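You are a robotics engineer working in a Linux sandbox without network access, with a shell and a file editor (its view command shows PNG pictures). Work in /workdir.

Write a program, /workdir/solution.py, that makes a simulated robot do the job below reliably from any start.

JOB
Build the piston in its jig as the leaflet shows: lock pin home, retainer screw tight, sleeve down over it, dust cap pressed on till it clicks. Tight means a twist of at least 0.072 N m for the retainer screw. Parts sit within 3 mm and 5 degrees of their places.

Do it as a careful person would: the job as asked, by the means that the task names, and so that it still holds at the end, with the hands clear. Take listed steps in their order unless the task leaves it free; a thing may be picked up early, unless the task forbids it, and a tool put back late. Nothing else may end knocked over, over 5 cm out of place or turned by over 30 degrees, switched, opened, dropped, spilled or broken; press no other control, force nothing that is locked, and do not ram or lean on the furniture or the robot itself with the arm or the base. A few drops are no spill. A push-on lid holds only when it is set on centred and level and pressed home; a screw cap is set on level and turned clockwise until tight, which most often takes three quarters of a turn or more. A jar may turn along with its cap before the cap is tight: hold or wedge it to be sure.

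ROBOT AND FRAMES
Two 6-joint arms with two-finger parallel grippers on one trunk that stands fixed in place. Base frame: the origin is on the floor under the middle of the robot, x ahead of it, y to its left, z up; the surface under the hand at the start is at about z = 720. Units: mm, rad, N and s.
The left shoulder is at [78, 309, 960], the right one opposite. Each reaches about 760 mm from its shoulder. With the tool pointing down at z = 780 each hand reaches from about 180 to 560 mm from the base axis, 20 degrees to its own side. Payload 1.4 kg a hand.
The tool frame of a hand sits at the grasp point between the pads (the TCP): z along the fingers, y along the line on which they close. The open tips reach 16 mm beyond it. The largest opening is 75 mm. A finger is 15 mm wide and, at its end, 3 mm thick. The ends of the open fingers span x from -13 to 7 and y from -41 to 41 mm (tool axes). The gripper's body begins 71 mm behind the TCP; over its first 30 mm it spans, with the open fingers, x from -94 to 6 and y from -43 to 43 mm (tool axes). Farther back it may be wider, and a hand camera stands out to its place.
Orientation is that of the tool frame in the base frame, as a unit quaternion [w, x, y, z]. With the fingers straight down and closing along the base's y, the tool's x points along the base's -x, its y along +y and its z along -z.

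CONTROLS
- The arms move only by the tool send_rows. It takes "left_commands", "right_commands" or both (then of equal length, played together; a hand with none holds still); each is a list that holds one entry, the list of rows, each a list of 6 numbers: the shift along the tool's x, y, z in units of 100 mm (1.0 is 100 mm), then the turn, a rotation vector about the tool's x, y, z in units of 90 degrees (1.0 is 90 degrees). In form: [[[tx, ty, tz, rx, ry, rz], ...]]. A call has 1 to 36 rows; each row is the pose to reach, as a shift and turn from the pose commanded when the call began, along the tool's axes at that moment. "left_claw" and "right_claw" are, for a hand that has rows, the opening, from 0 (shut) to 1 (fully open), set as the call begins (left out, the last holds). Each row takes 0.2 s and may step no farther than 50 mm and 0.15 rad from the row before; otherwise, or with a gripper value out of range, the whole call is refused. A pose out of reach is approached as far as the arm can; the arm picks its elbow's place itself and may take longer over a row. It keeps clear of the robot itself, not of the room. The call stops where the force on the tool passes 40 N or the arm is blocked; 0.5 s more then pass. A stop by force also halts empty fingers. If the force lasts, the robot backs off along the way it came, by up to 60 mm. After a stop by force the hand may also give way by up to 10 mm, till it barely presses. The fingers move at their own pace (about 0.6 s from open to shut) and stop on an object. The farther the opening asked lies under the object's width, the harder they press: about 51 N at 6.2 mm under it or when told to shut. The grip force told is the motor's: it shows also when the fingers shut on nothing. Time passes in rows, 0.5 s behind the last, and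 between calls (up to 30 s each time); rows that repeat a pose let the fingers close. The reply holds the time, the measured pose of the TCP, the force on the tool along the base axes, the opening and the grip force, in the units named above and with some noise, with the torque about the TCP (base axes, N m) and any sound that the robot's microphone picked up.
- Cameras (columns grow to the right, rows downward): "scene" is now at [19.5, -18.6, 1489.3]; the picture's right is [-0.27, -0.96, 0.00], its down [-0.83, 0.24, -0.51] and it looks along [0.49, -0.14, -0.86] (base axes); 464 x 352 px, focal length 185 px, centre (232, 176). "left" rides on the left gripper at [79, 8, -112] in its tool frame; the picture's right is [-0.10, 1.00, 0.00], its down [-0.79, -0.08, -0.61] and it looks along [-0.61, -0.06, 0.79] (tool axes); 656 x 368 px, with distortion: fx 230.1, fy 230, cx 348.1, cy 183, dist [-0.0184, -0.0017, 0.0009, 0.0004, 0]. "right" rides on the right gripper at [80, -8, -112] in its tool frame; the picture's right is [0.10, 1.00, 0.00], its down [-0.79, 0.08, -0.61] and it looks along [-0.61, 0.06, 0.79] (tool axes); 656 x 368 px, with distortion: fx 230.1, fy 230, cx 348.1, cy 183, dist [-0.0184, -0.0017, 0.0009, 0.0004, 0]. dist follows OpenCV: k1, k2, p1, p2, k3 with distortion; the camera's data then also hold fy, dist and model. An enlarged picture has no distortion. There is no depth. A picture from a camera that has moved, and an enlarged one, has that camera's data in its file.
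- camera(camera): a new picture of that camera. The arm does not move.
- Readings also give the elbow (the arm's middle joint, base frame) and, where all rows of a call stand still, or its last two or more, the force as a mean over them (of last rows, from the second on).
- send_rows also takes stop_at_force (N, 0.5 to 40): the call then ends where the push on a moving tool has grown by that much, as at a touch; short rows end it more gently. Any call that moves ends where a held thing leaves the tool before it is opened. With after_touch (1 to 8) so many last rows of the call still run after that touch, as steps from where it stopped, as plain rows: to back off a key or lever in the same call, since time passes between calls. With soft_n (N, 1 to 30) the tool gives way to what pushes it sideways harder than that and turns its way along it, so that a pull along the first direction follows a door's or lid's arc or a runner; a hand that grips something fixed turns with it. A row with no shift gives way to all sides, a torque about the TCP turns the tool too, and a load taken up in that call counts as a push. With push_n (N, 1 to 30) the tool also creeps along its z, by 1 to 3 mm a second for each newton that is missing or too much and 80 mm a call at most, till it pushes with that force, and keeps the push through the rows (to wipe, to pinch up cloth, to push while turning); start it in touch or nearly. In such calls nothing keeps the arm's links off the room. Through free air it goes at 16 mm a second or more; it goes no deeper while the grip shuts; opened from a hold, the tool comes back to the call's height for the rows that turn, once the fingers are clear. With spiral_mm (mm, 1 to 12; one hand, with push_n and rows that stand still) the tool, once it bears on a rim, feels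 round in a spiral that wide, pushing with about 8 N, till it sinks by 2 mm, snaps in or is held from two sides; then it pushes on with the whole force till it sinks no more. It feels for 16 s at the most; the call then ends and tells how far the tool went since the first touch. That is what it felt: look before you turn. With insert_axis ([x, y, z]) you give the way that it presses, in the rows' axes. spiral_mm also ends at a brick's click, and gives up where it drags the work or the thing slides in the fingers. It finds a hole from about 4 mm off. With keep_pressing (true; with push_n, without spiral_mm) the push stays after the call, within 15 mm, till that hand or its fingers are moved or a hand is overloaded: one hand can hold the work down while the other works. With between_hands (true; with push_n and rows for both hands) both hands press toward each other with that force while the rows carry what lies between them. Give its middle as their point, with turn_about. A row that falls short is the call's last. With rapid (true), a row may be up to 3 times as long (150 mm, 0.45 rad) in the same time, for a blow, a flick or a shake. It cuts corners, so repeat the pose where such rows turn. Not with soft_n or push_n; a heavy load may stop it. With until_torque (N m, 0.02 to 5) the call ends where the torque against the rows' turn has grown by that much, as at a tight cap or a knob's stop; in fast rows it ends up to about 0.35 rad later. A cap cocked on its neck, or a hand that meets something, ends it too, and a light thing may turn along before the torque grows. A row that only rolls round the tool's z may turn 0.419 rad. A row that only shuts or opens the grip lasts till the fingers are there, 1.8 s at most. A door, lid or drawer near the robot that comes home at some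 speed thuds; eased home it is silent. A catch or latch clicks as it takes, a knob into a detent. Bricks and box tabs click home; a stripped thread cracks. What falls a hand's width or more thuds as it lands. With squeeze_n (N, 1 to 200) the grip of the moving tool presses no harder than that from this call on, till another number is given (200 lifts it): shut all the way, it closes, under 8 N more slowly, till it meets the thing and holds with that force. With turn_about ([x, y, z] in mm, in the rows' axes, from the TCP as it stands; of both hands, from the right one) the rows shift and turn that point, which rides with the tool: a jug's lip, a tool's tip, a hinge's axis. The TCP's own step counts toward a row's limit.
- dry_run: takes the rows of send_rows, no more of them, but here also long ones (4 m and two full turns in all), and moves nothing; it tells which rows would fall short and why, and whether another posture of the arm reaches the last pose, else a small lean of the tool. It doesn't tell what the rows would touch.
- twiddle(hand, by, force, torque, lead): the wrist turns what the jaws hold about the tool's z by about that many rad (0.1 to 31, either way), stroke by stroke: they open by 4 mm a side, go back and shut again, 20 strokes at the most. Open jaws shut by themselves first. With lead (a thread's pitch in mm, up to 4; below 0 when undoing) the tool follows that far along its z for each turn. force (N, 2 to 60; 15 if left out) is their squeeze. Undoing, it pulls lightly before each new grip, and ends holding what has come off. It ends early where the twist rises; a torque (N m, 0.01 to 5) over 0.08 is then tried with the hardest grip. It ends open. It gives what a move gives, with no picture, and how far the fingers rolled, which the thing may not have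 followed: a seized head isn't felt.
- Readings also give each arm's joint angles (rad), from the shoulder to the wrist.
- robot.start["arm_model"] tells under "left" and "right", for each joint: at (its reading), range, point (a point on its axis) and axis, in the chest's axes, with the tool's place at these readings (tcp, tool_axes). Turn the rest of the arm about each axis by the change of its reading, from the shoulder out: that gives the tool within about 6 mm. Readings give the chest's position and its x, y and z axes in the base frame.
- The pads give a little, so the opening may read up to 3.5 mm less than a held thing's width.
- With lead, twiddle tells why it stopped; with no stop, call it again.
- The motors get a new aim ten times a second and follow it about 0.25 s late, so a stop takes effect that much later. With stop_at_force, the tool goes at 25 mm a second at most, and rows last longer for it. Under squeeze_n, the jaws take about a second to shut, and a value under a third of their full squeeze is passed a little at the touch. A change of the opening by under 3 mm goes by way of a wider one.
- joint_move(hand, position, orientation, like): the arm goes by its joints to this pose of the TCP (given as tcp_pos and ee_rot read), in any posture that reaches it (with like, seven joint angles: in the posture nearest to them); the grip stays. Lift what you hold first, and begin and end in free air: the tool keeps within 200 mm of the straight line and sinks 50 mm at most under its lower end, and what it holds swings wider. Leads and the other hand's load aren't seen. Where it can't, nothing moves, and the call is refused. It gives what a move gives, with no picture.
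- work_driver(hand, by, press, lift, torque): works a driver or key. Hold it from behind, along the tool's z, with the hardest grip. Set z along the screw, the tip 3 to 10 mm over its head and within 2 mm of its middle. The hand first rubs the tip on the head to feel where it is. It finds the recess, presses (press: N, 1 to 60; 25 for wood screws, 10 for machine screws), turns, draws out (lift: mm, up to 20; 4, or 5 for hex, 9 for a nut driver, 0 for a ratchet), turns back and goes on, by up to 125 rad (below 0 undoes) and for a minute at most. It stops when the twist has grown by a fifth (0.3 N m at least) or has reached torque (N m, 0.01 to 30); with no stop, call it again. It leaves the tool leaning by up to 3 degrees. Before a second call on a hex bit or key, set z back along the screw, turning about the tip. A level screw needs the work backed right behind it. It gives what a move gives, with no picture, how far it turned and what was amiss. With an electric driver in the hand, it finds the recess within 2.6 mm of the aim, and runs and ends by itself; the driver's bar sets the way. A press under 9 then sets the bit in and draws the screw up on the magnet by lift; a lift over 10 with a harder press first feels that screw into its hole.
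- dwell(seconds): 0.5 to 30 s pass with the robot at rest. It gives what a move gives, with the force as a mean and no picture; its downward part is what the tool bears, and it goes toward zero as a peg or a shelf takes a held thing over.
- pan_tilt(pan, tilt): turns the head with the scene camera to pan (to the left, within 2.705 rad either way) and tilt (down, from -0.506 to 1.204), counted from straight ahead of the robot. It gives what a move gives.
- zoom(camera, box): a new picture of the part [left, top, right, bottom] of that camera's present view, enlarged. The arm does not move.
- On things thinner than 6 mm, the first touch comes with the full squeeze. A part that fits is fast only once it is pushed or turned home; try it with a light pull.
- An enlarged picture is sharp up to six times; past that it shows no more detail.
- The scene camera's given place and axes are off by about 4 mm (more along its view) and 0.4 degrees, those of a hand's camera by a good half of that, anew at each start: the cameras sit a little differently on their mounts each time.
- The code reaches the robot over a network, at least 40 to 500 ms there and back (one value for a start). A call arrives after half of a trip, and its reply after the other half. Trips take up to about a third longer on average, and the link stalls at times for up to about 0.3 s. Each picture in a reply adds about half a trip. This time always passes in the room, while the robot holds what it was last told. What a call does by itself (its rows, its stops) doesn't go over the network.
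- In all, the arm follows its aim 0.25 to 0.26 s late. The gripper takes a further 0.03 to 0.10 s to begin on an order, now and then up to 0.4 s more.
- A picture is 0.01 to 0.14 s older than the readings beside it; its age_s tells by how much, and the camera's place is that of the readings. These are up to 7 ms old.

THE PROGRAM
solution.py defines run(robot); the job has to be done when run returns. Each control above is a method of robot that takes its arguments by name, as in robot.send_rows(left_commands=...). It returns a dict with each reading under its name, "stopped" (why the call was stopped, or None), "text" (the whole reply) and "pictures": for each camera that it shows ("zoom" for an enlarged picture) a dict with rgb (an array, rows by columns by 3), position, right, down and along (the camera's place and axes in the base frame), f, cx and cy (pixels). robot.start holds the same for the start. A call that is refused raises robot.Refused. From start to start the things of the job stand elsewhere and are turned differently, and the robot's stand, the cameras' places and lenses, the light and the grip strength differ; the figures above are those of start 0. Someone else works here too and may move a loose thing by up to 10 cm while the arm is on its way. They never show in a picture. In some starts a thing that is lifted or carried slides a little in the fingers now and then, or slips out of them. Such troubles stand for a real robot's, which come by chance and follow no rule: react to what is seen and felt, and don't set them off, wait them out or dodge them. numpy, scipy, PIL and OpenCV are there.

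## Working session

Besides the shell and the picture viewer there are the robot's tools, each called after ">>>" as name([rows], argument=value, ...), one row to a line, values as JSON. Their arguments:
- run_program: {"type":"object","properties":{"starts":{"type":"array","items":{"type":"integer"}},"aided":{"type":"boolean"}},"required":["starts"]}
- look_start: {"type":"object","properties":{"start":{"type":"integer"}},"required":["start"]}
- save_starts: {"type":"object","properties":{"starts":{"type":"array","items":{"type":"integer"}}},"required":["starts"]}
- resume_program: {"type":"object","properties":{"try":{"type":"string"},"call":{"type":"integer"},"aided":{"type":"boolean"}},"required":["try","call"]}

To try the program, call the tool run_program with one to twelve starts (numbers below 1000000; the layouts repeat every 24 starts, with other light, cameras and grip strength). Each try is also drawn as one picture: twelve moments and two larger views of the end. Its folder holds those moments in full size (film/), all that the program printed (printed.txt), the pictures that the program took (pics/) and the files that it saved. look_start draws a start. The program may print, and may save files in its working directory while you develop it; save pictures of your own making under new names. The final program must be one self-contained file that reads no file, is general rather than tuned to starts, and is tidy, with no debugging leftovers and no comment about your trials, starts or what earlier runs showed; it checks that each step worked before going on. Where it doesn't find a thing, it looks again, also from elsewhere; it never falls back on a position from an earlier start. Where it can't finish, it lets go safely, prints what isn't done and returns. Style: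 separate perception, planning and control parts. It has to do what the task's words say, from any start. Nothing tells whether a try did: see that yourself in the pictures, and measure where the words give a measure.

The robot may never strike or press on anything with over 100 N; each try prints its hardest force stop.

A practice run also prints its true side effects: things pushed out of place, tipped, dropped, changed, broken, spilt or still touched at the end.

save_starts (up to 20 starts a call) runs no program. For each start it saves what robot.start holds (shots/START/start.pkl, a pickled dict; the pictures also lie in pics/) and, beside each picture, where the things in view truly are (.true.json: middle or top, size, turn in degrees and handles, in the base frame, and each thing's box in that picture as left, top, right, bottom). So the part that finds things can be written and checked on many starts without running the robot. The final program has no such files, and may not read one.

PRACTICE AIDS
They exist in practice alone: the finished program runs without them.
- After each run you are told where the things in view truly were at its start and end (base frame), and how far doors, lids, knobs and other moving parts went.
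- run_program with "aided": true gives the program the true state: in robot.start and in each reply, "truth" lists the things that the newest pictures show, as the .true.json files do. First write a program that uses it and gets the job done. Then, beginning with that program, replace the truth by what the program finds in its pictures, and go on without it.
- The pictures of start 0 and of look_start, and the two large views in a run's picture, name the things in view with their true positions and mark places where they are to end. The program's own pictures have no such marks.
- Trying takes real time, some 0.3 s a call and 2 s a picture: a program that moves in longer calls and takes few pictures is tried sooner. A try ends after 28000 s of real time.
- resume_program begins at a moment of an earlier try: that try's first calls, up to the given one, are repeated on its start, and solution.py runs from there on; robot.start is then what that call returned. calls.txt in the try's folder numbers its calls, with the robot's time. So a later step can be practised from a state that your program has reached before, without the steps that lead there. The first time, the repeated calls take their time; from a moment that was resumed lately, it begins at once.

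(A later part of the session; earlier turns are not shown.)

```bash
cd /workdir; cat src/32_eyes.py; cat dev/harness.py; cat dev/p.sh dev/e3.py dev/e4.py
```

```text
class Eyes:
    """Takes the pictures and turns them into views of the bench."""

    def __init__(self, robot, bench, arms):
        self.robot, self.bench, self.arms = robot, bench, arms
        self.head, self.first_view, self.first_poses = None, None, {}
        self.refuted, self.last_seen = [], {}

    def screens(self):
        """All that can stand in a camera's way."""
        hands = [(hand_shape(round(arm.width)), arm.tool) for arm in self.arms]
        loads = [(self.bench.shapes[arm.load], arm.tool @ arm.grip) for arm in self.arms if arm.load]
        return self.bench.things() + hands + loads

    def zoom(self, camera, box):
        return self.robot.zoom(camera=camera, box=[int(round(b)) for b in box])["pictures"]["zoom"]

    def face_bench(self, pan):
        self.robot.pan_tilt(pan=pan, tilt=1.0)
        picture = self.robot.camera(camera="scene")["pictures"]["scene"]
        self.head = View(picture["rgb"], picture["f"], (picture["cx"], picture["cy"]), camera_pose(picture))

    def overview(self, columns=3):
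        """The bench as the head sees it, put together from enlarged pictures."""
        uv = self.head.project(np.array([[x, y, TABLE] for x in AREA[:, 0] for y in AREA[:, 1]]))
        top, bottom = self.head.project(np.array([[700, 0, TABLE + 170], [AREA[0, 0], 0, TABLE]]))[:, 1]
        width = int(np.ceil(0.88 * np.ptp(uv[:, 0]) / columns / 29)) * 29
        height = width * 22 // 29
        rows = int(np.ceil((bottom - top) / height - 0.25))
        left, top = int(uv[:, 0].mean() - columns * width / 2), int(min(top, (top + bottom - rows * height) / 2 + 4))
        tiles = [[self.zoom("scene", [u, v, u + width, v + height]) for u in left + width * np.arange(columns)]
                 for v in top + height * np.arange(rows)]
        first = tiles[0][0]
        rgb = np.vstack([np.hstack([tile["rgb"] for tile in row]) for row in tiles])
        return View(rgb, first["f"], (first["cx"], first["cy"]), self.head.pose)

    def survey(self):
        """Looks for all things with the head's camera."""
        view, bench = self.overview(), self.bench
        leaflet = find_leaflet(view)
        bench.poses.clear()
        if leaflet:
            bench.add("leaflet", *leaflet)
        for name in KINDS:
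            self.pick_out(view, name)
        bench.turn_board()
        self.first_view, self.first_poses = view, dict(bench.poses)

    def survey_again(self):
        """Looks whether the loose things are still in their places, and finds those that are not; gives the view."""
        view, bench = self.overview(), self.bench
        for name in [name for name in ("board", *PARTS) if name in bench.poses and name not in bench.mounted]:
            kind, T, view.screens = KINDS[name], bench.poses[name], self.screens()
            view.dull[:] = 0
            fit = settle_on(view, kind, T[None], 6, height=3)
            if fit and fit.seen > 0.7 and fit.score < kind.least + 0.08:
                del bench.poses[name]
                self.pick_out(view, name)
                bench.poses.setdefault(name, T)
        bench.turn_board()
        return view

    def mark_known(self, view, name):
        """Marks what is known to be something else than the thing; a part may lie on the board."""
        view.screens = self.screens()
        beneath = self.bench.shapes["board"] if name in PARTS else None
        view.dull = grown(view.silhouette([thing for thing in view.screens if thing[0] is not beneath]), 2)

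    def mark_unchanged(self, view, name):
        """Marks what an overview has in common with the first one, or what has moved but is known."""
        shapes, poses, view.screens = self.bench.shapes, self.bench.poses, self.screens()
        changed = differences(view, self.first_view)
        if name in self.first_poses:
            changed |= view.silhouette([(shapes[name], self.first_poses[name])])
        parts = view.silhouette([(shapes[other], poses[other]) for other in PARTS if other in poses])
        view.dull = 1 - grown(changed, 2) | grown(parts, 2)

    def pick_out(self, view, name):
        """Looks in a view for a thing that lies as it is laid out."""
        kind = KINDS[name]
        self.mark_known(view, name)
        fits = find(view, kind, kind.rests, [kind.colour], 0.58 if kind.radius > 20 else 1)
        if fits and fits[0].score > kind.least:
            self.bench.poses[name] = fits[0].pose

    def likely_poses(self, view, name):
        """Where in a view a lost part may lie, the likeliest first; where a closer look has shown none comes last."""
        kind, ranked = KINDS[name], []
        for fit in find(view, kind, kind.fallen, dict.fromkeys([kind.colour, "metal"])):
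            middle = place(fit.pose, kind.middle)
            refuted = any(other == name and norm(middle - point) < 15 for other, point in self.refuted)
            score = fit.score * (1 - 0.7 * view.dull[view.silhouette([(kind.shape, fit.pose)]) > 0].mean())
            if score > 0.5 * kind.least:
                ranked.append((score + 0.1 * (norm(middle - self.last_seen.get(name, 0)) < 130) - 0.25 * refuted, fit.pose))
        return [T for _, T in sorted(ranked, key=lambda item: -item[0])]

    def forget(self, name, refuted=False):
        """Notes that a thing has to be looked for; refuted says that it is not where it was believed to be."""
        if name in self.bench.poses:
            if refuted:
                self.refuted.append((name, self.bench.middle(name)))
            else:
                self.last_seen[name] = self.bench.middle(name)
            del self.bench.poses[name]

    def look(self, arm, centre, radius):
        """An enlarged view of a ball from a hand's camera."""
        pose, lens = arm.camera, arm.lens
        local = place(inv(pose), centre)
        if local[2] < 0.3 * norm(local):
            raise Trouble(f"the {arm.side} camera does not face what it should see")
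        middle = np.array([lens["cx"], lens["cy"]]) + lens["f"] * local[:2] / local[2]
        half = lens["size"] * np.clip(lens["f"] * radius * norm(local) / local[2] ** 2 / lens["size"][1], 1 / 12, 0.5)
        middle = np.clip(middle, half, lens["size"] - half)
        picture = self.zoom(arm.side, np.r_[middle - half, middle + half])
        arm.read_camera(picture)
        view = View(picture["rgb"], picture["f"], (picture["cx"], picture["cy"]), arm.camera)
        view.screens = self.screens()
        return view

    def fit_mount(self, arm):
        """Finds where the camera sits on the hand from its picture of the open fingers."""
        fingers, mount = hand_shape(round(arm.width)), arm.model.mount
        view = self.look(arm, place(arm.tool, [0, 0, 4]), 36)
        view.pose, view.screens = mount, []
        fits = [Fit([view], fingers, T, belief(T, 2, 0.004, mount[:3, 3])) for T in slide(view, fingers, HERE[None], 7)]
        if fits and fits[0].edges > 0.3:
            arm.model.mount = inv(fits[0].pose) @ mount
        return bool(fits) and fits[0].edges > 0.3

    def sight_jig(self, arm, reach):
        """Teaches the arm's model with one picture of the jig, which may show up to reach mm off its place."""
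        shape, jig = self.bench.shapes["jig"], self.bench.poses["jig"]
        view = self.look(arm, place(jig, 35 * Z), 72 + reach)
        turned = shift(jig[:3, 3]) @ spin(view.pose[:3, 2], np.array([0, -1, 1]) * reach * 0.1 * DEG) @ frame(jig[:3, :3])
        fits = [Fit([view], shape, T, belief(T, 15, 0.1), WIDE)
                for T in slide(view, shape, turned, reach)[:2]]
        fit = best_fit(fits)
        if fit is None or fit.edges < 0.42:
            return False
        arm.model.learn(arm.posture, jig @ inv(fit.pose) @ view.pose, jig, fit.information)
        return True

    def register(self, arm, view):
        """Sets a view, and the arm that took it, true on the jig."""
        shape, jig = self.bench.shapes["jig"], self.bench.poses["jig"]
        turn = adjoint(frame(jig[:3, :3].T))
        prior = np.linalg.inv(turn @ arm.model.doubt(arm.posture, jig[:3, 3], 3) @ turn.T)
        fits = [Fit([view], shape, jig, prior)]
        if fits[0].edges < 0.55:
            fits += [Fit([view], shape, T, prior, anchor=jig) for T in slide(view, shape, jig[None], 14)]
        fit = max(fits, key=lambda f: f.edges)
        if fit.edges < 0.35:
            raise Trouble(f"the {arm.side} camera does not make out the jig")
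        view.pose = jig @ inv(fit.pose) @ view.pose
        arm.model.set_true(arm.posture, view.pose @ inv(arm.model.mount))
        view.screens = self.screens()
        return fit

    def examine(self, arm, name, fallen=False):
        """Finds a loose thing anew in a hand's picture, near where it is believed to lie; a fallen one may lie any way."""
        kind, T, middle = KINDS[name], self.bench.poses[name], self.bench.middle(name)
        reach, height = 25 if fallen else 12, min(4, kind.radius / 8)
        arm.model.trim = np.zeros(6)
        view = self.look(arm, middle, kind.radius + reach)
        turns = np.arange(-21, 22, 3) * DEG if len(kind.headings(T)) > 1 else np.zeros(1)
        fits = [] if fallen else [settle_on(view, kind, swung(T, middle, turns), reach, height)]
        if fallen or len(turns) > 1 and not (fits[0] and fits[0].score > 0.55):
            fits += [settle_on(view, kind, kind.lying(rest, middle, kind.headings(rest)), reach, height)
                     for rest in (kind.fallen if fallen else kind.rests)]
        fits = [fit for fit in fits if fit and fit.score > 0.28]
        if fallen:
            best = self.likeliest_fall(view, name, fits, tumbled(view, kind, middle, reach))
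        else:
            best = max(fits, key=lambda fit: fit.score + 0.04 * (fit is fits[0]), default=None)
        if best:
            self.take_in(arm, name, best)
        return best

    def likeliest_fall(self, view, name, laid, tilted):
        """Of the fits to a fallen thing, the one that explains the most of the picture and is borne by something."""
        kind, best, most = KINDS[name], None, 0
        longest = max([kind.radius] + [fit.extent for fit in laid + tilted])
        for fit in laid + tilted:
            share = accounts_for(view, kind, fit.pose, self.bench.middle(name))
            height, apart = self.bench.gaps(name, fit.pose)
            afloat = height if height < 5 else min(height, apart)
            merit = 0.6 * fit.score + 0.4 * fit.extent / longest + 0.5 * share - 0.035 * np.clip(abs(afloat) - 4, 0, 8)
            if fit in tilted:
                merit -= 0.05 if apart < 6 else 0.14
                fit.anchor = shift(-afloat * Z) @ fit.pose
            if merit > most and fit.score > 0.28 and fit.extent / kind.radius + 3 * share > 3.5:
                best, most = fit, merit
        return best

    def refine(self, arm, name):
        """A last look at a loose thing from close by; it counts only if it nearly bears out what is believed."""
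        kind, T, middle = KINDS[name], self.bench.poses[name], self.bench.middle(name)
        view = self.look(arm, middle, kind.radius + 5)
        prior = belief(T, 1.5, 0.015, kind.middle)
        starts = [T, *slide(view, kind.shape, T[None], 4, True)]
        fit = best_fit(Fit([view], kind.shape, start, prior, WIDE, T) for start in starts)
        if fit.score > 0.28 and fit.seen > 0.4 and norm(place(fit.pose, kind.middle) - middle) < 5:
            self.take_in(arm, name, fit)
        return fit

    def take_in(self, arm, name, fit):
        """Notes where a hand has seen a thing. Its height is known, so a small error in that is the arm's."""
        middle = KINDS[name].middle
        sunk = shift(np.clip(place(fit.anchor, middle) - place(fit.pose, middle), -4, 4) * Z)
        arm.model.set_true(arm.posture, sunk @ arm.tool)
        self.bench.poses[name] = sunk @ fit.pose

    def fit_load(self, arm, views, shifts, turns):
        """Fits what a hand holds. It may have slid or turned between the pads, and a screw may lean toward one of them."""
        kind, T = KINDS[arm.load], arm.tool @ arm.grip
        shape, pinch = kind.shape, place(inv(arm.grip), 9 * Z)
        views = [view.around(place(T, kind.middle), 1.5 * kind.radius + 12) or view for view in views]
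        views = [view for view in views if view.outline(shape, T)[4].sum() >= 12] or views[:1]

        def best(some, starts, bonus):
            """The fit from the first start is kept unless another is better by the bonus; one view tells little of depth."""
            depth = np.array([np.inf, np.inf, 0.5 if len(some) == 1 else np.inf])
            fits = [Fit(some, shape, start, belief(start, shifts, turns, pinch, arm.tool)
                        + belief(start, depth, np.inf, pinch, some[0].pose), WIDE) for start in starts]
            changes = np.array([(angle_between(fit.pose[:3, 2], T[:3, 2]), norm(place(fit.pose - T, pinch))) for fit in fits])
            return fits[np.argmax(merits(fits) - changes @ [0.25, 0.008] + bonus * (np.arange(len(fits)) == 0))]

        def turned(view, pose, axis):
            """The likeliest poses in a view of those turned about an axis of the tool between the pads."""
            pivot = arm.tool @ shift(9 * Z)
            return slide(view, shape, pivot @ spin(axis, np.arange(-36, 37, 3) * DEG) @ inv(pivot) @ pose, 6)

        fit = best(views, [T], 0)
        if len(views) > 1 and fit.worst > 0.45 and (not shape.thread or fit.ribs > 0.1):
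            return fit
        start = T
        for axis in [X, Y] if shape.thread else [Y]:
            fit = best(views[:1], [start, *turned(views[0], start, axis)[:4]], 0.03 * len(views))
            start = fit.pose
        if len(views) > 1:
            depths = np.outer([0, -2, 2, -4, 4, -6, 6], unit(start[:3, 3] - views[0].eye))
            fit = best(views, [T, *shift(depths) @ start, *turned(views[1], T, Y)[:2]], 0.05)
        return fit

    def check_grip(self, arm):
        """Measures how a part sits in the hand, unless another thing stands before it."""
        kind, T = KINDS[arm.load], arm.tool @ arm.grip
        view = self.look(arm, place(T, kind.middle), kind.radius + 6)
        view.screens, screens = self.bench.things(), view.screens
        if view.screened(place(T, kind.shape.skin)).mean() < 0.2:
            view.screens = screens
            fit = self.fit_load(arm, [view], np.array([2.5, 0.7, 2.5]), np.array([0.04, 0.08, 0.04]))
            if fit.edges > 0.3:
                arm.grip = inv(arm.tool) @ fit.pose

    def set_true(self, arm, toward=None):
        """Sets an arm true on a picture of the jig, which reaches out toward a point; gives whether that worked."""
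        jig = place(self.bench.poses["jig"], 35 * Z)
        toward = jig if toward is None else toward
        try:
            self.register(arm, self.look(arm, (jig + toward) / 2, 60 + norm(jig - toward) / 2))
        except Trouble:
            return False
        return True

    def views_of(self, arms, point, radius):
        """Views of a ball near the jig from the hands that can be set true on the jig."""
< truncated lines 269-330 >
...me,traceback,re
from PIL import Image
np.set_printoptions(precision=2,suppress=True,linewidth=170)
CAP=3200
import builtins
LOGF=[None]
def print(*a,**k):
    k.pop('flush',None); k.pop('file',None)
    if LOGF[0] is None: return builtins.print(*a,**k)
    builtins.print(*a,file=LOGF[0],flush=True,**k)
    t=' '.join(str(x) for x in a)
    if re.match(r'(rod|pin|seal|retainer|screw|sleeve|cap): |FAILED|MOUNTED|TIME UP|While|Traceback',t): builtins.print('[%d]'%PX.n,t[:150],flush=True)
class TimeUp(BaseException): pass
class Proxy:
    def __init__(s,robot): s.r=robot; s.start=robot.start; s.n=0; s.Refused=robot.Refused; s.truth={}; s.clock=0
    def __getattr__(s,k):
        if k.startswith('__'): raise AttributeError(k)
        def f(**a):
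            out=getattr(s.r,k)(**a); s.n+=1; s.clock=out.get('clock',s.clock); s.last=out
            for t in out.get('truth') or []:
                o=s.truth.get(t['name']); s.truth[t['name']]=t
                if o and 'driver' in t['name'] and {k:v for k,v in o.items() if k!='box'}!={k:v for k,v in t.items() if k!='box'}: print('   [reply %d] DRIVER'%s.n,{k:v for k,v in t.items() if k!='box'})
            if out.get('stopped') or out.get('heard') or 'out of reach' in out.get('text',''): print('   [reply %d]'%s.n,str(out.get('stopped'))[:110],'heard',out.get('heard'),'out of reach' in out.get('text',''),flush=True)
            if s.clock>CAP: raise TimeUp()
            return out
        return f
def plain(o,memo):
    if isinstance(o,Proxy): return ('proxy',)
    if isinstance(o,View): return ('view',o.rgb,o.focal,o.centre+.5,o.pose)
    for n,k in KINDS.items():
        if o is k.shape: return ('shape',n)
    if isinstance(o,dict): return ('dict',{k:plain(v,memo) for k,v in o.items()})
    if isinstance(o,(list,tuple)): return ('list' if isinstance(o,list) else 'tuple',[plain(v,memo) for v in o])
    if type(o).__name__ in globals() and hasattr(o,'__dict__') and type(o).__name__!='Rotation':
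        if id(o) in memo: return ('ref',id(o))
        memo[id(o)]=1; return ('obj',type(o).__name__,id(o),plain(vars(o),memo))
    return ('raw',o)
def unplain(p,memo,proxy):
    k=p[0]
    if k=='proxy': return proxy
    if k=='view': return View(*p[1:])
    if k=='shape': return KINDS[p[1]].shape
    if k=='dict': return {a:unplain(b,memo,proxy) for a,b in p[1].items()}
    if k in('list','tuple'): return (list if k=='list' else tuple)(unplain(v,memo,proxy) for v in p[1])
    if k=='ref': return memo[p[1]]
    if k=='obj':
        o=memo[p[2]]=object.__new__(globals()[p[1]]); vars(o).update(unplain(p[3],memo,proxy)); return o
    return p[1]
def save(label,job):
    pickle.dump((PX.n,plain(job,{})),open('ck_%s.pkl'%label,'wb')); print('== checkpoint',label,'call',PX.n,'t %.0f cpu %.0f'%(PX.clock,time.process_time()))
def restore(path):
    PX.n,p=pickle.load(open(path,'rb')); return unplain(p,{},PX)
def proxy(robot):
    global PX; PX=Proxy(robot); return PX
NV=[0]
def keep(view,things,label):
    NV[0]+=1; os.makedirs('v',exist_ok=True)
    pickle.dump(dict(rgb=view.rgb,f=view.focal,c=view.centre+.5,pose=view.pose,screens=plain(view.screens,{}),things=plain(list(things),{})),open('v/%03d_c%d_%s.pkl'%(NV[0],PX.n,label),'wb'))
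_Fit=Fit.__init__
def wrap_method(cls,name,after):
    f=getattr(cls,name)
    def g(*a,**k):
        r=f(*a,**k); after(r,*a,**k); return r
    setattr(cls,name,g)
def sd(info):
    return np.sqrt(np.diag(np.linalg.inv(info+1e-6*np.eye(6))))*np.repeat([1,1/DEG],3)
def show(T): return untwist(T)*np.repeat([1,1/DEG],3)
def log(*a): print('[%d %.0fs]'%(PX.n,PX.clock),*a,flush=True)
def before_method(cls,name,before):
    f=getattr(cls,name)
    def g(*a,**k):
        before(*a,**k); return f(*a,**k)
    setattr(cls,name,g)
LOOKS=[]
def instrument(views=True):
    wrap_method(Eyes,'look',lambda v,e,arm,*a: LOOKS.append((v,arm.side)))
    def flush(e,names,label,last=4):
        if views:
            for v,side in LOOKS[-last:]:
                th=[(e.bench.shapes[n],e.bench.poses[n]) for n in names if n in e.bench.poses]+[(e.bench.shapes[a.load],a.tool@a.grip) for a in e.arms if a.load]
                keep(v,th,label+'_'+side[0])
        LOOKS.clear()
    globals()['flush']=flush
    f0=Eyes.examine; s0=settle_on; SC=[]
    def so(*a,**k):
        r=s0(*a,**k); SC.append(round(r.score,2) if r else None); return r
    globals()['settle_on']=so
    def examine(e,arm,name,**a):
        T=e.bench.poses[name]; t=arm.tool; SC.clear(); r=f0(e,arm,name,**a); U=e.bench.poses[name]
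        log('examine',name,arm.side,a or '',r and round(r.score,2),'at',e.bench.middle(name),U[:3,2],'moved',place(U,KINDS[name].middle)-place(T,KINDS[name].middle),'turn',rotation_vector(U[:3,:3]@T[:3,:3].T)/DEG,'dz %.1f'%(arm.tool-t)[2,3],'scores',np.array(SC))
        LOOKS[-1][0].pose=arm.camera; flush(e,[name],('st_' if a else 'ex_')+name,1); return r
    Eyes.examine=examine
    def ins(r,e,arms,part):
        log('inspect',part.name,'score %.2f edges %.2f worst %.2f col %.2f'%(r.score,r.edges,r.worst,r.colour),show(inv(e.bench.seat(part))@r.pose),'misfit',e.bench.misfit(part)*[1,1,1/DEG]); flush(e,['jig',part.name],'done_'+part.name)
    wrap_method(Eyes,'gauge_stack',lambda r,e,arms: flush(e,['retainer'],'gauge',1))
    r0=Eyes.refine
    def refine(e,arm,name):
        T=e.bench.poses[name]; t=arm.tool; r=r0(e,arm,name); U=e.bench.poses[name]
        log('refine',name,'score %.2f seen %.2f'%(r.score,r.seen),'moved',place(U,KINDS[name].middle)-place(T,KINDS[name].middle),'turn',rotation_vector(U[:3,:3]@T[:3,:3].T)/DEG,'dz %.1f'%(arm.tool-t)[2,3])
        LOOKS[-1][0].pose=arm.camera; flush(e,[name],'rf_'+name,1); return r
    Eyes.refine=refine
    TW={}
    def tf(r,arm,p,ways):
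        mz=(arm.moment+np.cross(-arm.tool[:3,:3]@p/1000,arm.force))[2]; TW.update(mz=mz,tw=-2*r-mz,w=arm.width,end=place(arm.tool,p))
    wrap_method(Arm,'twist_felt',tf)
    def tn(r,t,stroke):
        log('stroke',len(stroke),'met',r and round(r,3),*(['Mz %.3f tw %.3f w %.1f'%(TW['mz'],TW['tw'],TW['w']),'end',TW['end']-[*t.axis[:2],t.seat[2,3]]] if TW else []),'seat',t.seat[:2,3]-t.axis[:2]); TW.clear()
    wrap_method(Tightening,'turn',tn)
    wrap_method(Eyes,'likely_poses',lambda r,e,v,n: (log('likely',n,[place(T,KINDS[n].middle).round().tolist() for T in r[:5]]),keep(v,[(e.bench.shapes[n],T) for T in r[:3]],'likely_'+n)))
    wrap_method(Eyes,'pick_out',lambda r,e,v,n: PX.clock>20 and (log('pick_out',n,*([e.bench.middle(n).round(),e.bench.poses[n][:3,2]] if n in e.bench.poses else [None])),keep(v,[(e.bench.shapes[n],e.bench.poses[n])] if n in e.bench.poses else [],'search_'+n)))
    wrap_method(Eyes,'survey',lambda r,e: log('survey',{n:e.bench.middle(n).round().tolist() for n in KINDS if n in e.bench.poses}))
    wrap_method(GraspPlanner,'choose_stroke',lambda r,g,*a: log('choose_stroke',r[0].side,len(r[1]),'tilt %d'%round(np.arccos(-r[1][0][2,2])/DEG)))
    wrap_method(Eyes,'inspect',ins)
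    wrap_method(GraspPlanner,'choose_push',lambda m,g,part,seat: log('push',m.arm.side,'cost %.1f'%m.cost,'z',(seat@m.grasp)[:3,2],'y',(seat@m.grasp)[:3,1],'lever',g.leverage((seat@m.grasp)[None],seat)))
    def fl(fit,e,arm,views,*a):
        log('  load',arm.load,len(views),'edges',np.array([Fit.judge(v,e.bench.shapes[arm.load],fit.pose)[0] for v in views]),'change',show(fit.pose@inv(arm.tool@arm.grip))[3:],place(fit.pose,PARTS[arm.load].tip)-place(arm.tool@arm.grip,PARTS[arm.load].tip),'w %.1f'%arm.width)
    wrap_method(Eyes,'fit_load',fl)
    wrap_method(Eyes,'follow_stack',lambda fit,e,name,views,*a,**k: fit and log('  seated',name,'edges',np.array([Fit.judge(v,e.bench.shapes[name],fit.pose)[0] for v in views]),'at',place(inv(e.bench.poses['jig']),fit.pose[:3,3]),'axis',(fit.pose[:3,2]@e.bench.poses['jig'][:3,:3])/DEG))
    wrap_method(Eyes,'register',lambda fit,e,arm,v: log('  reg',arm.side,'%.2f'%fit.edges,show(inv(e.bench.poses['jig'])@fit.pose)))
    wrap_method(Eyes,'check_grip',lambda r,e,arm: flush(e,[],'grip_'+arm.load,1))
    def me(r,e,arm,obs,part):
        flush(e,['jig',part.on],'me_'+part.name); T=inv(e.bench.seat(part))@arm.tool@arm.grip
        log('measure',part.name,'tip',place(T,part.tip)-part.tip,'axis',T[:2,2]/DEG,'spin %.1f'%(bearing(T[:3,0])/DEG))
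    wrap_method(Eyes,'measure',me)
    wrap_method(Arm,'line_up',lambda r,arm,T,p,way,gap,tol,*a: log('line_up',r,'lead',arm.lead_joint(p,way)[0],'miss',arm.miss(T,p,way,gap,tol)[0]))
    wrap_method(Arm,'advance',lambda r,arm,T,p,way,*a,**k: log('advance',a,'off',place(arm.tool,p)-place(T,p),'rot',rotation_vector(arm.tool[:3,:3]@T[:3,:3].T)/DEG))
    wrap_method(Arm,'line',lambda r,arm,T,*a,**k: log('line',arm.side[0],'off',(arm.tool-T)[:3,3],'rot',rotation_vector(arm.tool[:3,:3]@T[:3,:3].T)/DEG))
    wrap_method(Arm,'set_jaws',lambda r,arm,o,**k: log('jaws',arm.side[0],o,'->',arm.width))
    def ch(m,g,part):
        part=m.part; r=(m,m.seats); d=lambda T:'tilt %d slope %d'%(np.arccos(-T[2,2])/DEG*np.sign(-T[2,0]),abs(np.arcsin(T[2,1]))/DEG)
        log('choose',part.name,m.arm.side,'hold',part.holds.index(m.hold),'seat' if r[1] else 'TOPPLE' if m.topples else 'LAY','cost %.1f'%m.cost,'spare %d skew %d'%(m.opening-m.hold.width,m.skew/DEG),d(m.tool_on(g.bench.poses[part.name])),'|',d(m.goal@m.grasp))
    wrap_method(GraspPlanner,'choose',ch)
    wrap_method(Arm,'lean',lambda r,arm,T,p,F,*a,**k: log('  lean F %.1f'%norm(F),'off',place(arm.tool,p)-place(T,p),'rot',rotation_vector(arm.tool[:3,:3]@T[:3,:3].T)/DEG,'read',arm.force))
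    wrap_method(Arm,'feed',lambda r,arm,T,p,way,*a,**k: log('feed',r,'left %.1f'%arm.behind(T,p,way)))
    def nl(arm,goal,ways):
        import sys
        with open('lag.txt','a') as f: f.write(' '.join([arm.side,sys._getframe(2).f_code.co_name]+['%.5f'%x for x in np.r_[arm.q,arm.aim,ways,goal-arm.posture,arm.droop,arm.band]])+'\n')
    before_method(Arm,'note_lag',nl)
#!/bin/bash
# p.sh run [from [to]] : filtered log
d=$(ls -d /workdir/runs/$1* | head -1); f=$d/log.txt; [ -f $f ] || f=$d/printed.txt
grep -v -E "  reg |  load |  seated|mean force|joints allow a turn about the tool's z of:|stops so far:" $f | sed -E "s/ \[['\"].*$//" | awk -v a=${2:-0} -v b=${3:-99999} '{ if (match($0,/^\[[0-9]+ /)) n=substr($0,2,RLENGTH-2)+0; if (n>=a && n<=b) print }' | grep -v -E "${X:-NOTHING}" | cut -c1-${W:-170}
START=int(os.getcwd().split('start')[-1]) if 'start' in os.getcwd() else -1
def dev_run(robot,ck=None,only=None):
    LOGF[0]=open('log.txt','w'); px=proxy(robot); job=Job(px)
    if ck:
        c=restore(ck); job.cell=c; job.bench=c.bench; job.eyes=c.eyes; job.handling=Handling(c)
    instrument(); t0=time.time()
    try:
        if not ck: job.cell.wake(); save('woken',job.cell)
        for part in PARTS.values():
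            if part.name in job.bench.mounted or only and part.name not in only: continue
            try: job.mount(part)
            except job.troubles as t:
                print('FAILED',part.name,t); break
            save(part.name,job.cell); print('== real %.0f'%(time.time()-t0))
        job.withdraw()
    except TimeUp: print('TIME UP')
    except Exception: print(traceback.format_exc()); builtins.print(traceback.format_exc()[-900:])
    print('MOUNTED',job.bench.mounted,'t %.0f'%PX.clock)
def run(robot):
    dev_run(robot)
START=int(os.getcwd().split('start')[-1]) if 'start' in os.getcwd() else -1
# part: (angle from upright or None, where)
DROPS={1:{'seal':(140,'way'),'screw':(None,'way'),'cap':(150,'way')},
       10:{'rod':(None,'board'),'retainer':(140,'way'),'sleeve':(70,'way')},
       4:{'pin':(None,'board'),'retainer':(10,'board'),'sleeve':(165,'way')},
       2:{'seal':(10,'board'),'screw':(None,'plate'),'cap':(10,'plate')}}
def test_drop(job,move,angle,where):
    cell=job.cell; arm=move.arm; b=job.bench; part=move.part; kind=KINDS[part.name]; rng=np.random.default_rng(START+len(part.name))
    a=place(job.handling.origin,kind.middle); j=b.poses['jig'][:3,3]; best=None
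    for k in range(60):
        if where=='way': spot=a+(j-a)*rng.uniform(.15,.55)+rng.normal(0,15+k,3)
        elif where=='board': spot=place(b.poses['board'],[rng.uniform(-90,90),rng.choice([-1,1])*(45+0.2*min(kind.radius,40)),0])
        else: spot=place(b.poses['jig'],[rng.uniform(-55,20),np.sign(a[1]-j[1])*(65+(0.2*kind.radius if kind.radius>15 else -12)),0])
        spot[2]=TABLE+kind.radius+45+k*1.5
        n=1500; R=Rotation.random(n,random_state=k).as_matrix() if angle is not None else rotation(np.outer(rng.uniform(-3,3,n),Z)+rng.normal(0,.2,(n,3)))@(arm.tool@arm.grip)[:3,:3]
        P=frame(R,spot)@shift(-kind.middle); q=arm.model.solve(P@inv(arm.grip),1)
        err=abs(np.arccos(P[:,2,2])/DEG-angle) if angle is not None else np.zeros(n)
        ok=(arm.kinematics.slack(q)>.15)&(err<12+k/2)
        if ok.any():
            q=q[ok]; good=cell.planner.clearance(arm,q)>18
            if good.any(): q=q[good]; best=q[norm((q-arm.posture)*LEVERS,axis=1).argmin()]; break
    if best is None: log('no drop pose'); return
    cell.go(arm,best,150); T=arm.tool@arm.grip
    log('TEST DROP',part.name,place(T,kind.middle),'axis',T[:3,2])
    job.eyes.last_seen[part.name]=np.r_[place(T,kind.middle)[:2],TABLE]; arm.load=None; arm.set_jaws(OPEN)
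    raise Trouble('test drop')
def dev_run(robot,ck=None,only=None,drops={}):
    LOGF[0]=open('log.txt','w'); px=proxy(robot); job=Job(px); drops=dict(drops)
    if ck:
        c=restore(ck); job.cell=c; job.bench=c.bench; job.eyes=c.eyes; job.handling=Handling(c)
    instrument(); t0=time.time()
    f0=Handling.fetch
    def fetch(h,part):
        m=f0(h,part)
        if part.name in drops: test_drop(job,m,*drops.pop(part.name))
        return m
    Handling.fetch=fetch
    wrap_method(Eyes,'examine',lambda r,e,arm,name,**k: k and log('   truth',[(t['name'],t.get('middle'),t.get('turn')) for t in PX.truth.values() if name in t['name']]))
    try:
        if not ck: job.cell.wake(); save('woken',job.cell)
        failed=False
        for part in PARTS.values():
            if part.name in job.bench.mounted or only and part.name not in only: continue
            if failed:
                if part.name not in drops: continue
                for k in range(4):
                    try:
                        if k: job.recover(part)
                        m=job.handling.fetch(part); log('FETCHED',part.name); job.handling.lay_down(m,job.handling.origin); break
                    except job.troubles as t: print(part.name,t)
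                continue
            try: job.mount(part)
            except job.troubles as t:
                print('FAILED',part.name,t); failed=True; job.withdraw(); continue
            save(part.name,job.cell); print('== real %.0f'%(time.time()-t0))
        job.withdraw()
    except TimeUp: print('TIME UP')
    except Exception: traceback.print_exc(file=__import__('sys').stdout)
    print('MOUNTED',job.bench.mounted,'t %.0f'%PX.clock)
def run(robot):
    dev_run(robot,drops=DROPS.get(START,{}))
```

```bash
cd /workdir; sed -n 262,330p src/32_eyes.py; cat src/31_find.py
```

```text
            self.register(arm, self.look(arm, (jig + toward) / 2, 60 + norm(jig - toward) / 2))
        except Trouble:
            return False
        return True

    def views_of(self, arms, point, radius):
        """Views of a ball near the jig from the hands that can be set true on the jig."""
        views = [self.look(arm, point, radius) for arm in arms if self.set_true(arm, point)]
        if not views:
            raise Trouble("no camera makes out the jig")
        for view in views:
            view.screens = self.screens()
        return views

    def follow_stack(self, name, views):
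        """Refines the place of the stack, which has some play in the jig, on one of its parts."""
        if name != "jig":
            shape, T = self.bench.shapes[name], self.bench.poses[name]
            starts = [T] + [start for view in views for start in slide(view, shape, T[None], 5, True)]
            fits = [Fit(views, shape, start, belief(T, np.array([1.5, 1.5, 0.3]), 0.005)) for start in starts]
            fit = max(fits, key=lambda f: f.edges + 0.03 * (f is fits[0]))
            if fit.edges > 0.4 and fit.seen > 0.15:
                self.bench.shift_stack((fit.pose - T)[:3, 3] * [1, 1, 0])
                for view in views:
                    view.screens = self.screens()
            return fit

    def inspect(self, arms, part):
        """Measures a part that is believed to be at or near its seat; forgets its place if it is not there."""
        kind = KINDS[part.name]
        views = self.views_of(arms, place(self.bench.poses[part.name], part.shown), min(kind.radius, 35) + 10)
        self.follow_stack(part.on, views)
        return self.fit_at_seat(part, views)

    def fit_at_seat(self, part, views):
        """Tells apart whether a part is home, stands before its seat or, if it is small, has toppled there."""
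        kind, T, seat = KINDS[part.name], self.bench.poses[part.name], self.bench.seat(part)
        home = seat @ spin(Z, bearing((inv(seat) @ T)[:3, 0]))
        starts = np.array([T, home, part.before(home, part.short)])
        starts = [*starts, *(start for view in views for start in slide(view, kind.shape, starts, 8)[:2])]
        for upset in kind.upsets if kind.radius < 10 else []:
            toppled = shift((seat[2, 3] - TABLE) * Z) @ kind.lying(upset, seat[:3, 3], kind.headings(upset))
            starts += [start for view in views for start in slide(view, kind.shape, toppled, 18, True)[:3]]
        fits = [Fit(views, kind.shape, start, belief(start, 1.5, 0.04), WIDE) for start in starts]
        leans = np.array([angle_between(fit.pose[:3, 2], seat[:3, 2]) for fit in fits])
        fit = fits[np.argmax(merits(fits) - 0.5 * np.minimum(leans, 0.1))]
        if fit.score > 0.22:
            self.bench.poses[part.name] = fit.pose
        else:
            del self.bench.poses[part.name]
        return fit

    def gauge_stack(self, arms):
        """Gives where the screw's seat is now."""
        self.follow_stack("retainer", self.views_of(arms, self.bench.seat(PARTS["screw"])[:3, 3], 30))
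        return shift(self.bench.seat(PARTS["screw"])[:3, 3])

    def measure(self, arm, observers, part):
        """Measures where a held part is, and the thing that it goes onto, from two sides."""
        T, kind = arm.tool @ arm.grip, KINDS[part.name]
        size = min(kind.radius, 45)
        views = self.views_of([arm, *observers], place(T, part.tip + unit(kind.middle - part.tip) * 0.5 * size), size + 16)
        self.follow_stack(part.on, views)
        fit = self.fit_load(arm, views, 1.5, 0.04)
        if fit.edges < 0.3:
            raise Trouble(f"the {part.name} is not to be seen in the hand")
        arm.grip = inv(arm.tool) @ fit.pose
AREA = np.array([[190, -560], [770, 450]])


def differences(a, b):
    """Where two pictures from the same place differ by more than a soft shadow."""
    change = np.subtract(*(np.log(cv2.GaussianBlur(np.float32(view.rgb), (0, 0), 0.8) + 6) for view in (a, b)))
    shadow = np.clip(cv2.GaussianBlur(change.mean(2), (0, 0), 4), -0.6, 0.6)
    return cv2.morphologyEx(np.uint8(norm(change - shadow[..., None], axis=2) > 0.2), cv2.MORPH_OPEN, np.ones((3, 3)))


def coloured_spots(view, kind, colour):
    """Spots on the table where a colour shows on an area that may be the thing, the richest first."""
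    mask = likeness(cv2.GaussianBlur(view.rgb, (0, 0), 0.7), colour) > (0.75 if colour == "metal" else 0.5)
    mask = cv2.morphologyEx(mask & (1 - view.dull), cv2.MORPH_OPEN, np.ones((2, 2)))
    if colour == "metal":
        _, labels, sizes, centres = cv2.connectedComponentsWithStats(mask)
        across = np.maximum(sizes[:, 2], sizes[:, 3]) * view.depth(view.at_height(centres, TABLE)) / view.focal
        mask &= (across < 4 * kind.radius)[labels]
    height = TABLE + place(kind.rests[0], kind.middle)[2]
    points = view.at_height(np.argwhere(mask)[:, ::-1], height)
    points = points[((points[:, :2] > AREA[0]) & (points[:, :2] < AREA[1])).all(1)]
    areas = (view.depth(points) / view.focal) ** 2
    spots = []
    while len(points) and len(spots) < 12:
        cells = np.unique(points[:, :2] // kind.radius, axis=0, return_inverse=True)[1]
        spot = points[cells == np.bincount(cells, areas).argmax()].mean(0)
        for _ in range(3):
            near = norm(points - spot, axis=1) < 1.1 * kind.radius
            spot = points[near].mean(0)
        if areas[near].sum() > 0.08 * kind.radius ** 2:
            spots.append(spot)
        points, areas = points[~near], areas[~near]
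    return spots


def settle_on(view, kind, poses, reach, height=1.5):
    """The best fit of a thing that lies near one of the poses, or None."""
    middle = place(poses[0], kind.middle)
    view = view.around(middle, kind.radius + reach + 10)
    if view is None:
        return None

    def fit_near(T, reaches, x=0, y=0):
        lean = 0.12 if kind.turns and abs(T[2, 2]) < 0.99 else 0.012
        prior = belief(T, np.array([8, 8, height]), np.array([lean, lean, 0.15]), kind.middle)
        return Fit([view], kind.shape, shift([x, y, 0]) @ T, prior, reaches, T)

    close = view.focal > 3 * view.depth(middle)
    best = best_fit(fit_near(T, WIDE if close else NEAR) for T in slide(view, kind.shape, poses, reach, True)[:4])
    if best and close:
        # From close by, a fit may have caught on a neighbouring edge.
        best = best_fit([best, *(fit_near(best.anchor, NEAR, x, y) for x, y in itertools.product((-2, 0, 2), repeat=2))])
    return best


def tumbled(view, kind, middle, reach):
    """Fits of a thing that may lie any way round near a point, as after a fall against another thing."""
    view = view.around(middle, kind.radius + reach + 10)
    if view is None:
        return []
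    n, roll = grid(np.arange(110), np.arange(0, 180, 30 if kind.turns else 180) * DEG)
    poses = spin(Z, 2.4 * n) @ spin(Y, np.arccos(1 - (n + 0.5) / 55)) @ spin(Z, roll) @ shift(-kind.middle)
    poses = shift(view.at_height(view.project(middle), (TABLE + 2 - kind.lowest(poses))[:, None])) @ poses
    fits = []
    for T in slide(view, kind.shape, poses, reach, True)[:16]:
        for turns in (0.2, 0.1):
            fit = Fit([view], kind.shape, T, belief(T, 8, turns, kind.middle), WIDE)
            T = fit.pose
        fits.append(fit)
    return fits


def stands_free(view, shape, T):
    """The share of a thing's surroundings in the picture that is bare mat or a known thing."""
    own = view.silhouette([(shape, T)])
    around = grown(own, 7) > grown(own, 3)
    known = grown(view.silhouette(view.screens), 3)[around]
    return np.mean((likeness(view.rgb[around], "mat") > 0.3) | (known > 0)) if around.any() else 0


def accounts_for(view, kind, T, middle):
    """Of all that is neither mat nor a known thing around a place in the picture, the share that a thing there covers."""
    near = np.zeros(view.rgb.shape[:2], np.uint8)
    cv2.circle(near, view.project(middle).round().astype(int), int(1.2 * kind.radius * view.focal / view.depth(middle)), 1, -1)
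    own = view.silhouette([(kind.shape, T)])
    known = grown(view.silhouette([thing for thing in view.screens if thing[0] is not kind.shape]), 4)
    known[(own > 0) & (likeness(view.rgb, "white") + likeness(view.rgb, "orange") < 0.3)] = 0
    strange = (likeness(view.rgb, "mat") < 0.1) & (near > known)
    return grown(own, 2)[strange].sum() / (strange.sum() + 50)


def find(view, kind, rests, colours, enough=np.inf):
    """The places in a view where a thing may lie in one of the rests, as fits, the likeliest first."""
    fits, spots = [], []
    for spot in [spot for colour in colours for spot in coloured_spots(view, kind, colour)]:
        if any(norm(spot - other) < 5 for other in spots) or any(fit.score > enough for fit in fits):
            continue
        spots.append(spot)
        for rest in rests:
            fit = settle_on(view, kind, kind.lying(rest, spot, kind.headings(rest)), max(8, 0.7 * kind.radius))
            if fit:
                fit.score *= min(1, 0.1 + 1.2 * stands_free(view, kind.shape, fit.pose))
                fits.append(fit)
    distinct = []
    for fit in sorted(fits, key=lambda f: -f.score):
        if all(norm(place(fit.pose, kind.middle) - place(f.pose, kind.middle)) > 8 + 0.5 * kind.radius for f in distinct):
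            distinct.append(fit)
    return distinct


def find_leaflet(view):
    """The leaflet as a block that leans on its lower edge, and its pose; None if it is not in the picture."""
    brightness, hue = log_colour(view.rgb)
    paper = np.uint8((brightness[..., 0] > np.log(115)) & (norm(hue, axis=2) < 0.2))
    table = np.zeros_like(paper)
    corners = np.array([[x, y, TABLE] for x, y in ((550, -560), (850, -560), (850, 520), (550, 520))])
    cv2.fillConvexPoly(table, view.project(corners).round().astype(np.int32), 1)
    paper = cv2.morphologyEx(paper & table, cv2.MORPH_CLOSE, np.ones((5, 5)))
    for outline in sorted(cv2.findContours(paper, cv2.RETR_EXTERNAL, cv2.CHAIN_APPROX_NONE)[0], key=cv2.contourArea)[:-5:-1]:
        corners = view.at_height(cv2.approxPolyDP(cv2.convexHull(outline), 4, True)[:, 0], TABLE)
        for a, b in sorted(zip(corners, np.roll(corners, 1, 0)), key=lambda side: side[0][0] + side[1][0]):
            if abs(a[1] - b[1]) > max(220, 2 * abs(a[0] - b[0])):
                half = norm(a - b) / 2 + 10
                shape = Shape(30)
                shape.block([-6, -half, -5], [40, half, 300])
                heading = bearing(np.cross((a - b) * np.sign(a[1] - b[1]), Z))
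                return shape, shift((a + b) / 2) @ spin(Z, heading) @ spin(Y, 0.1)
    return None
```

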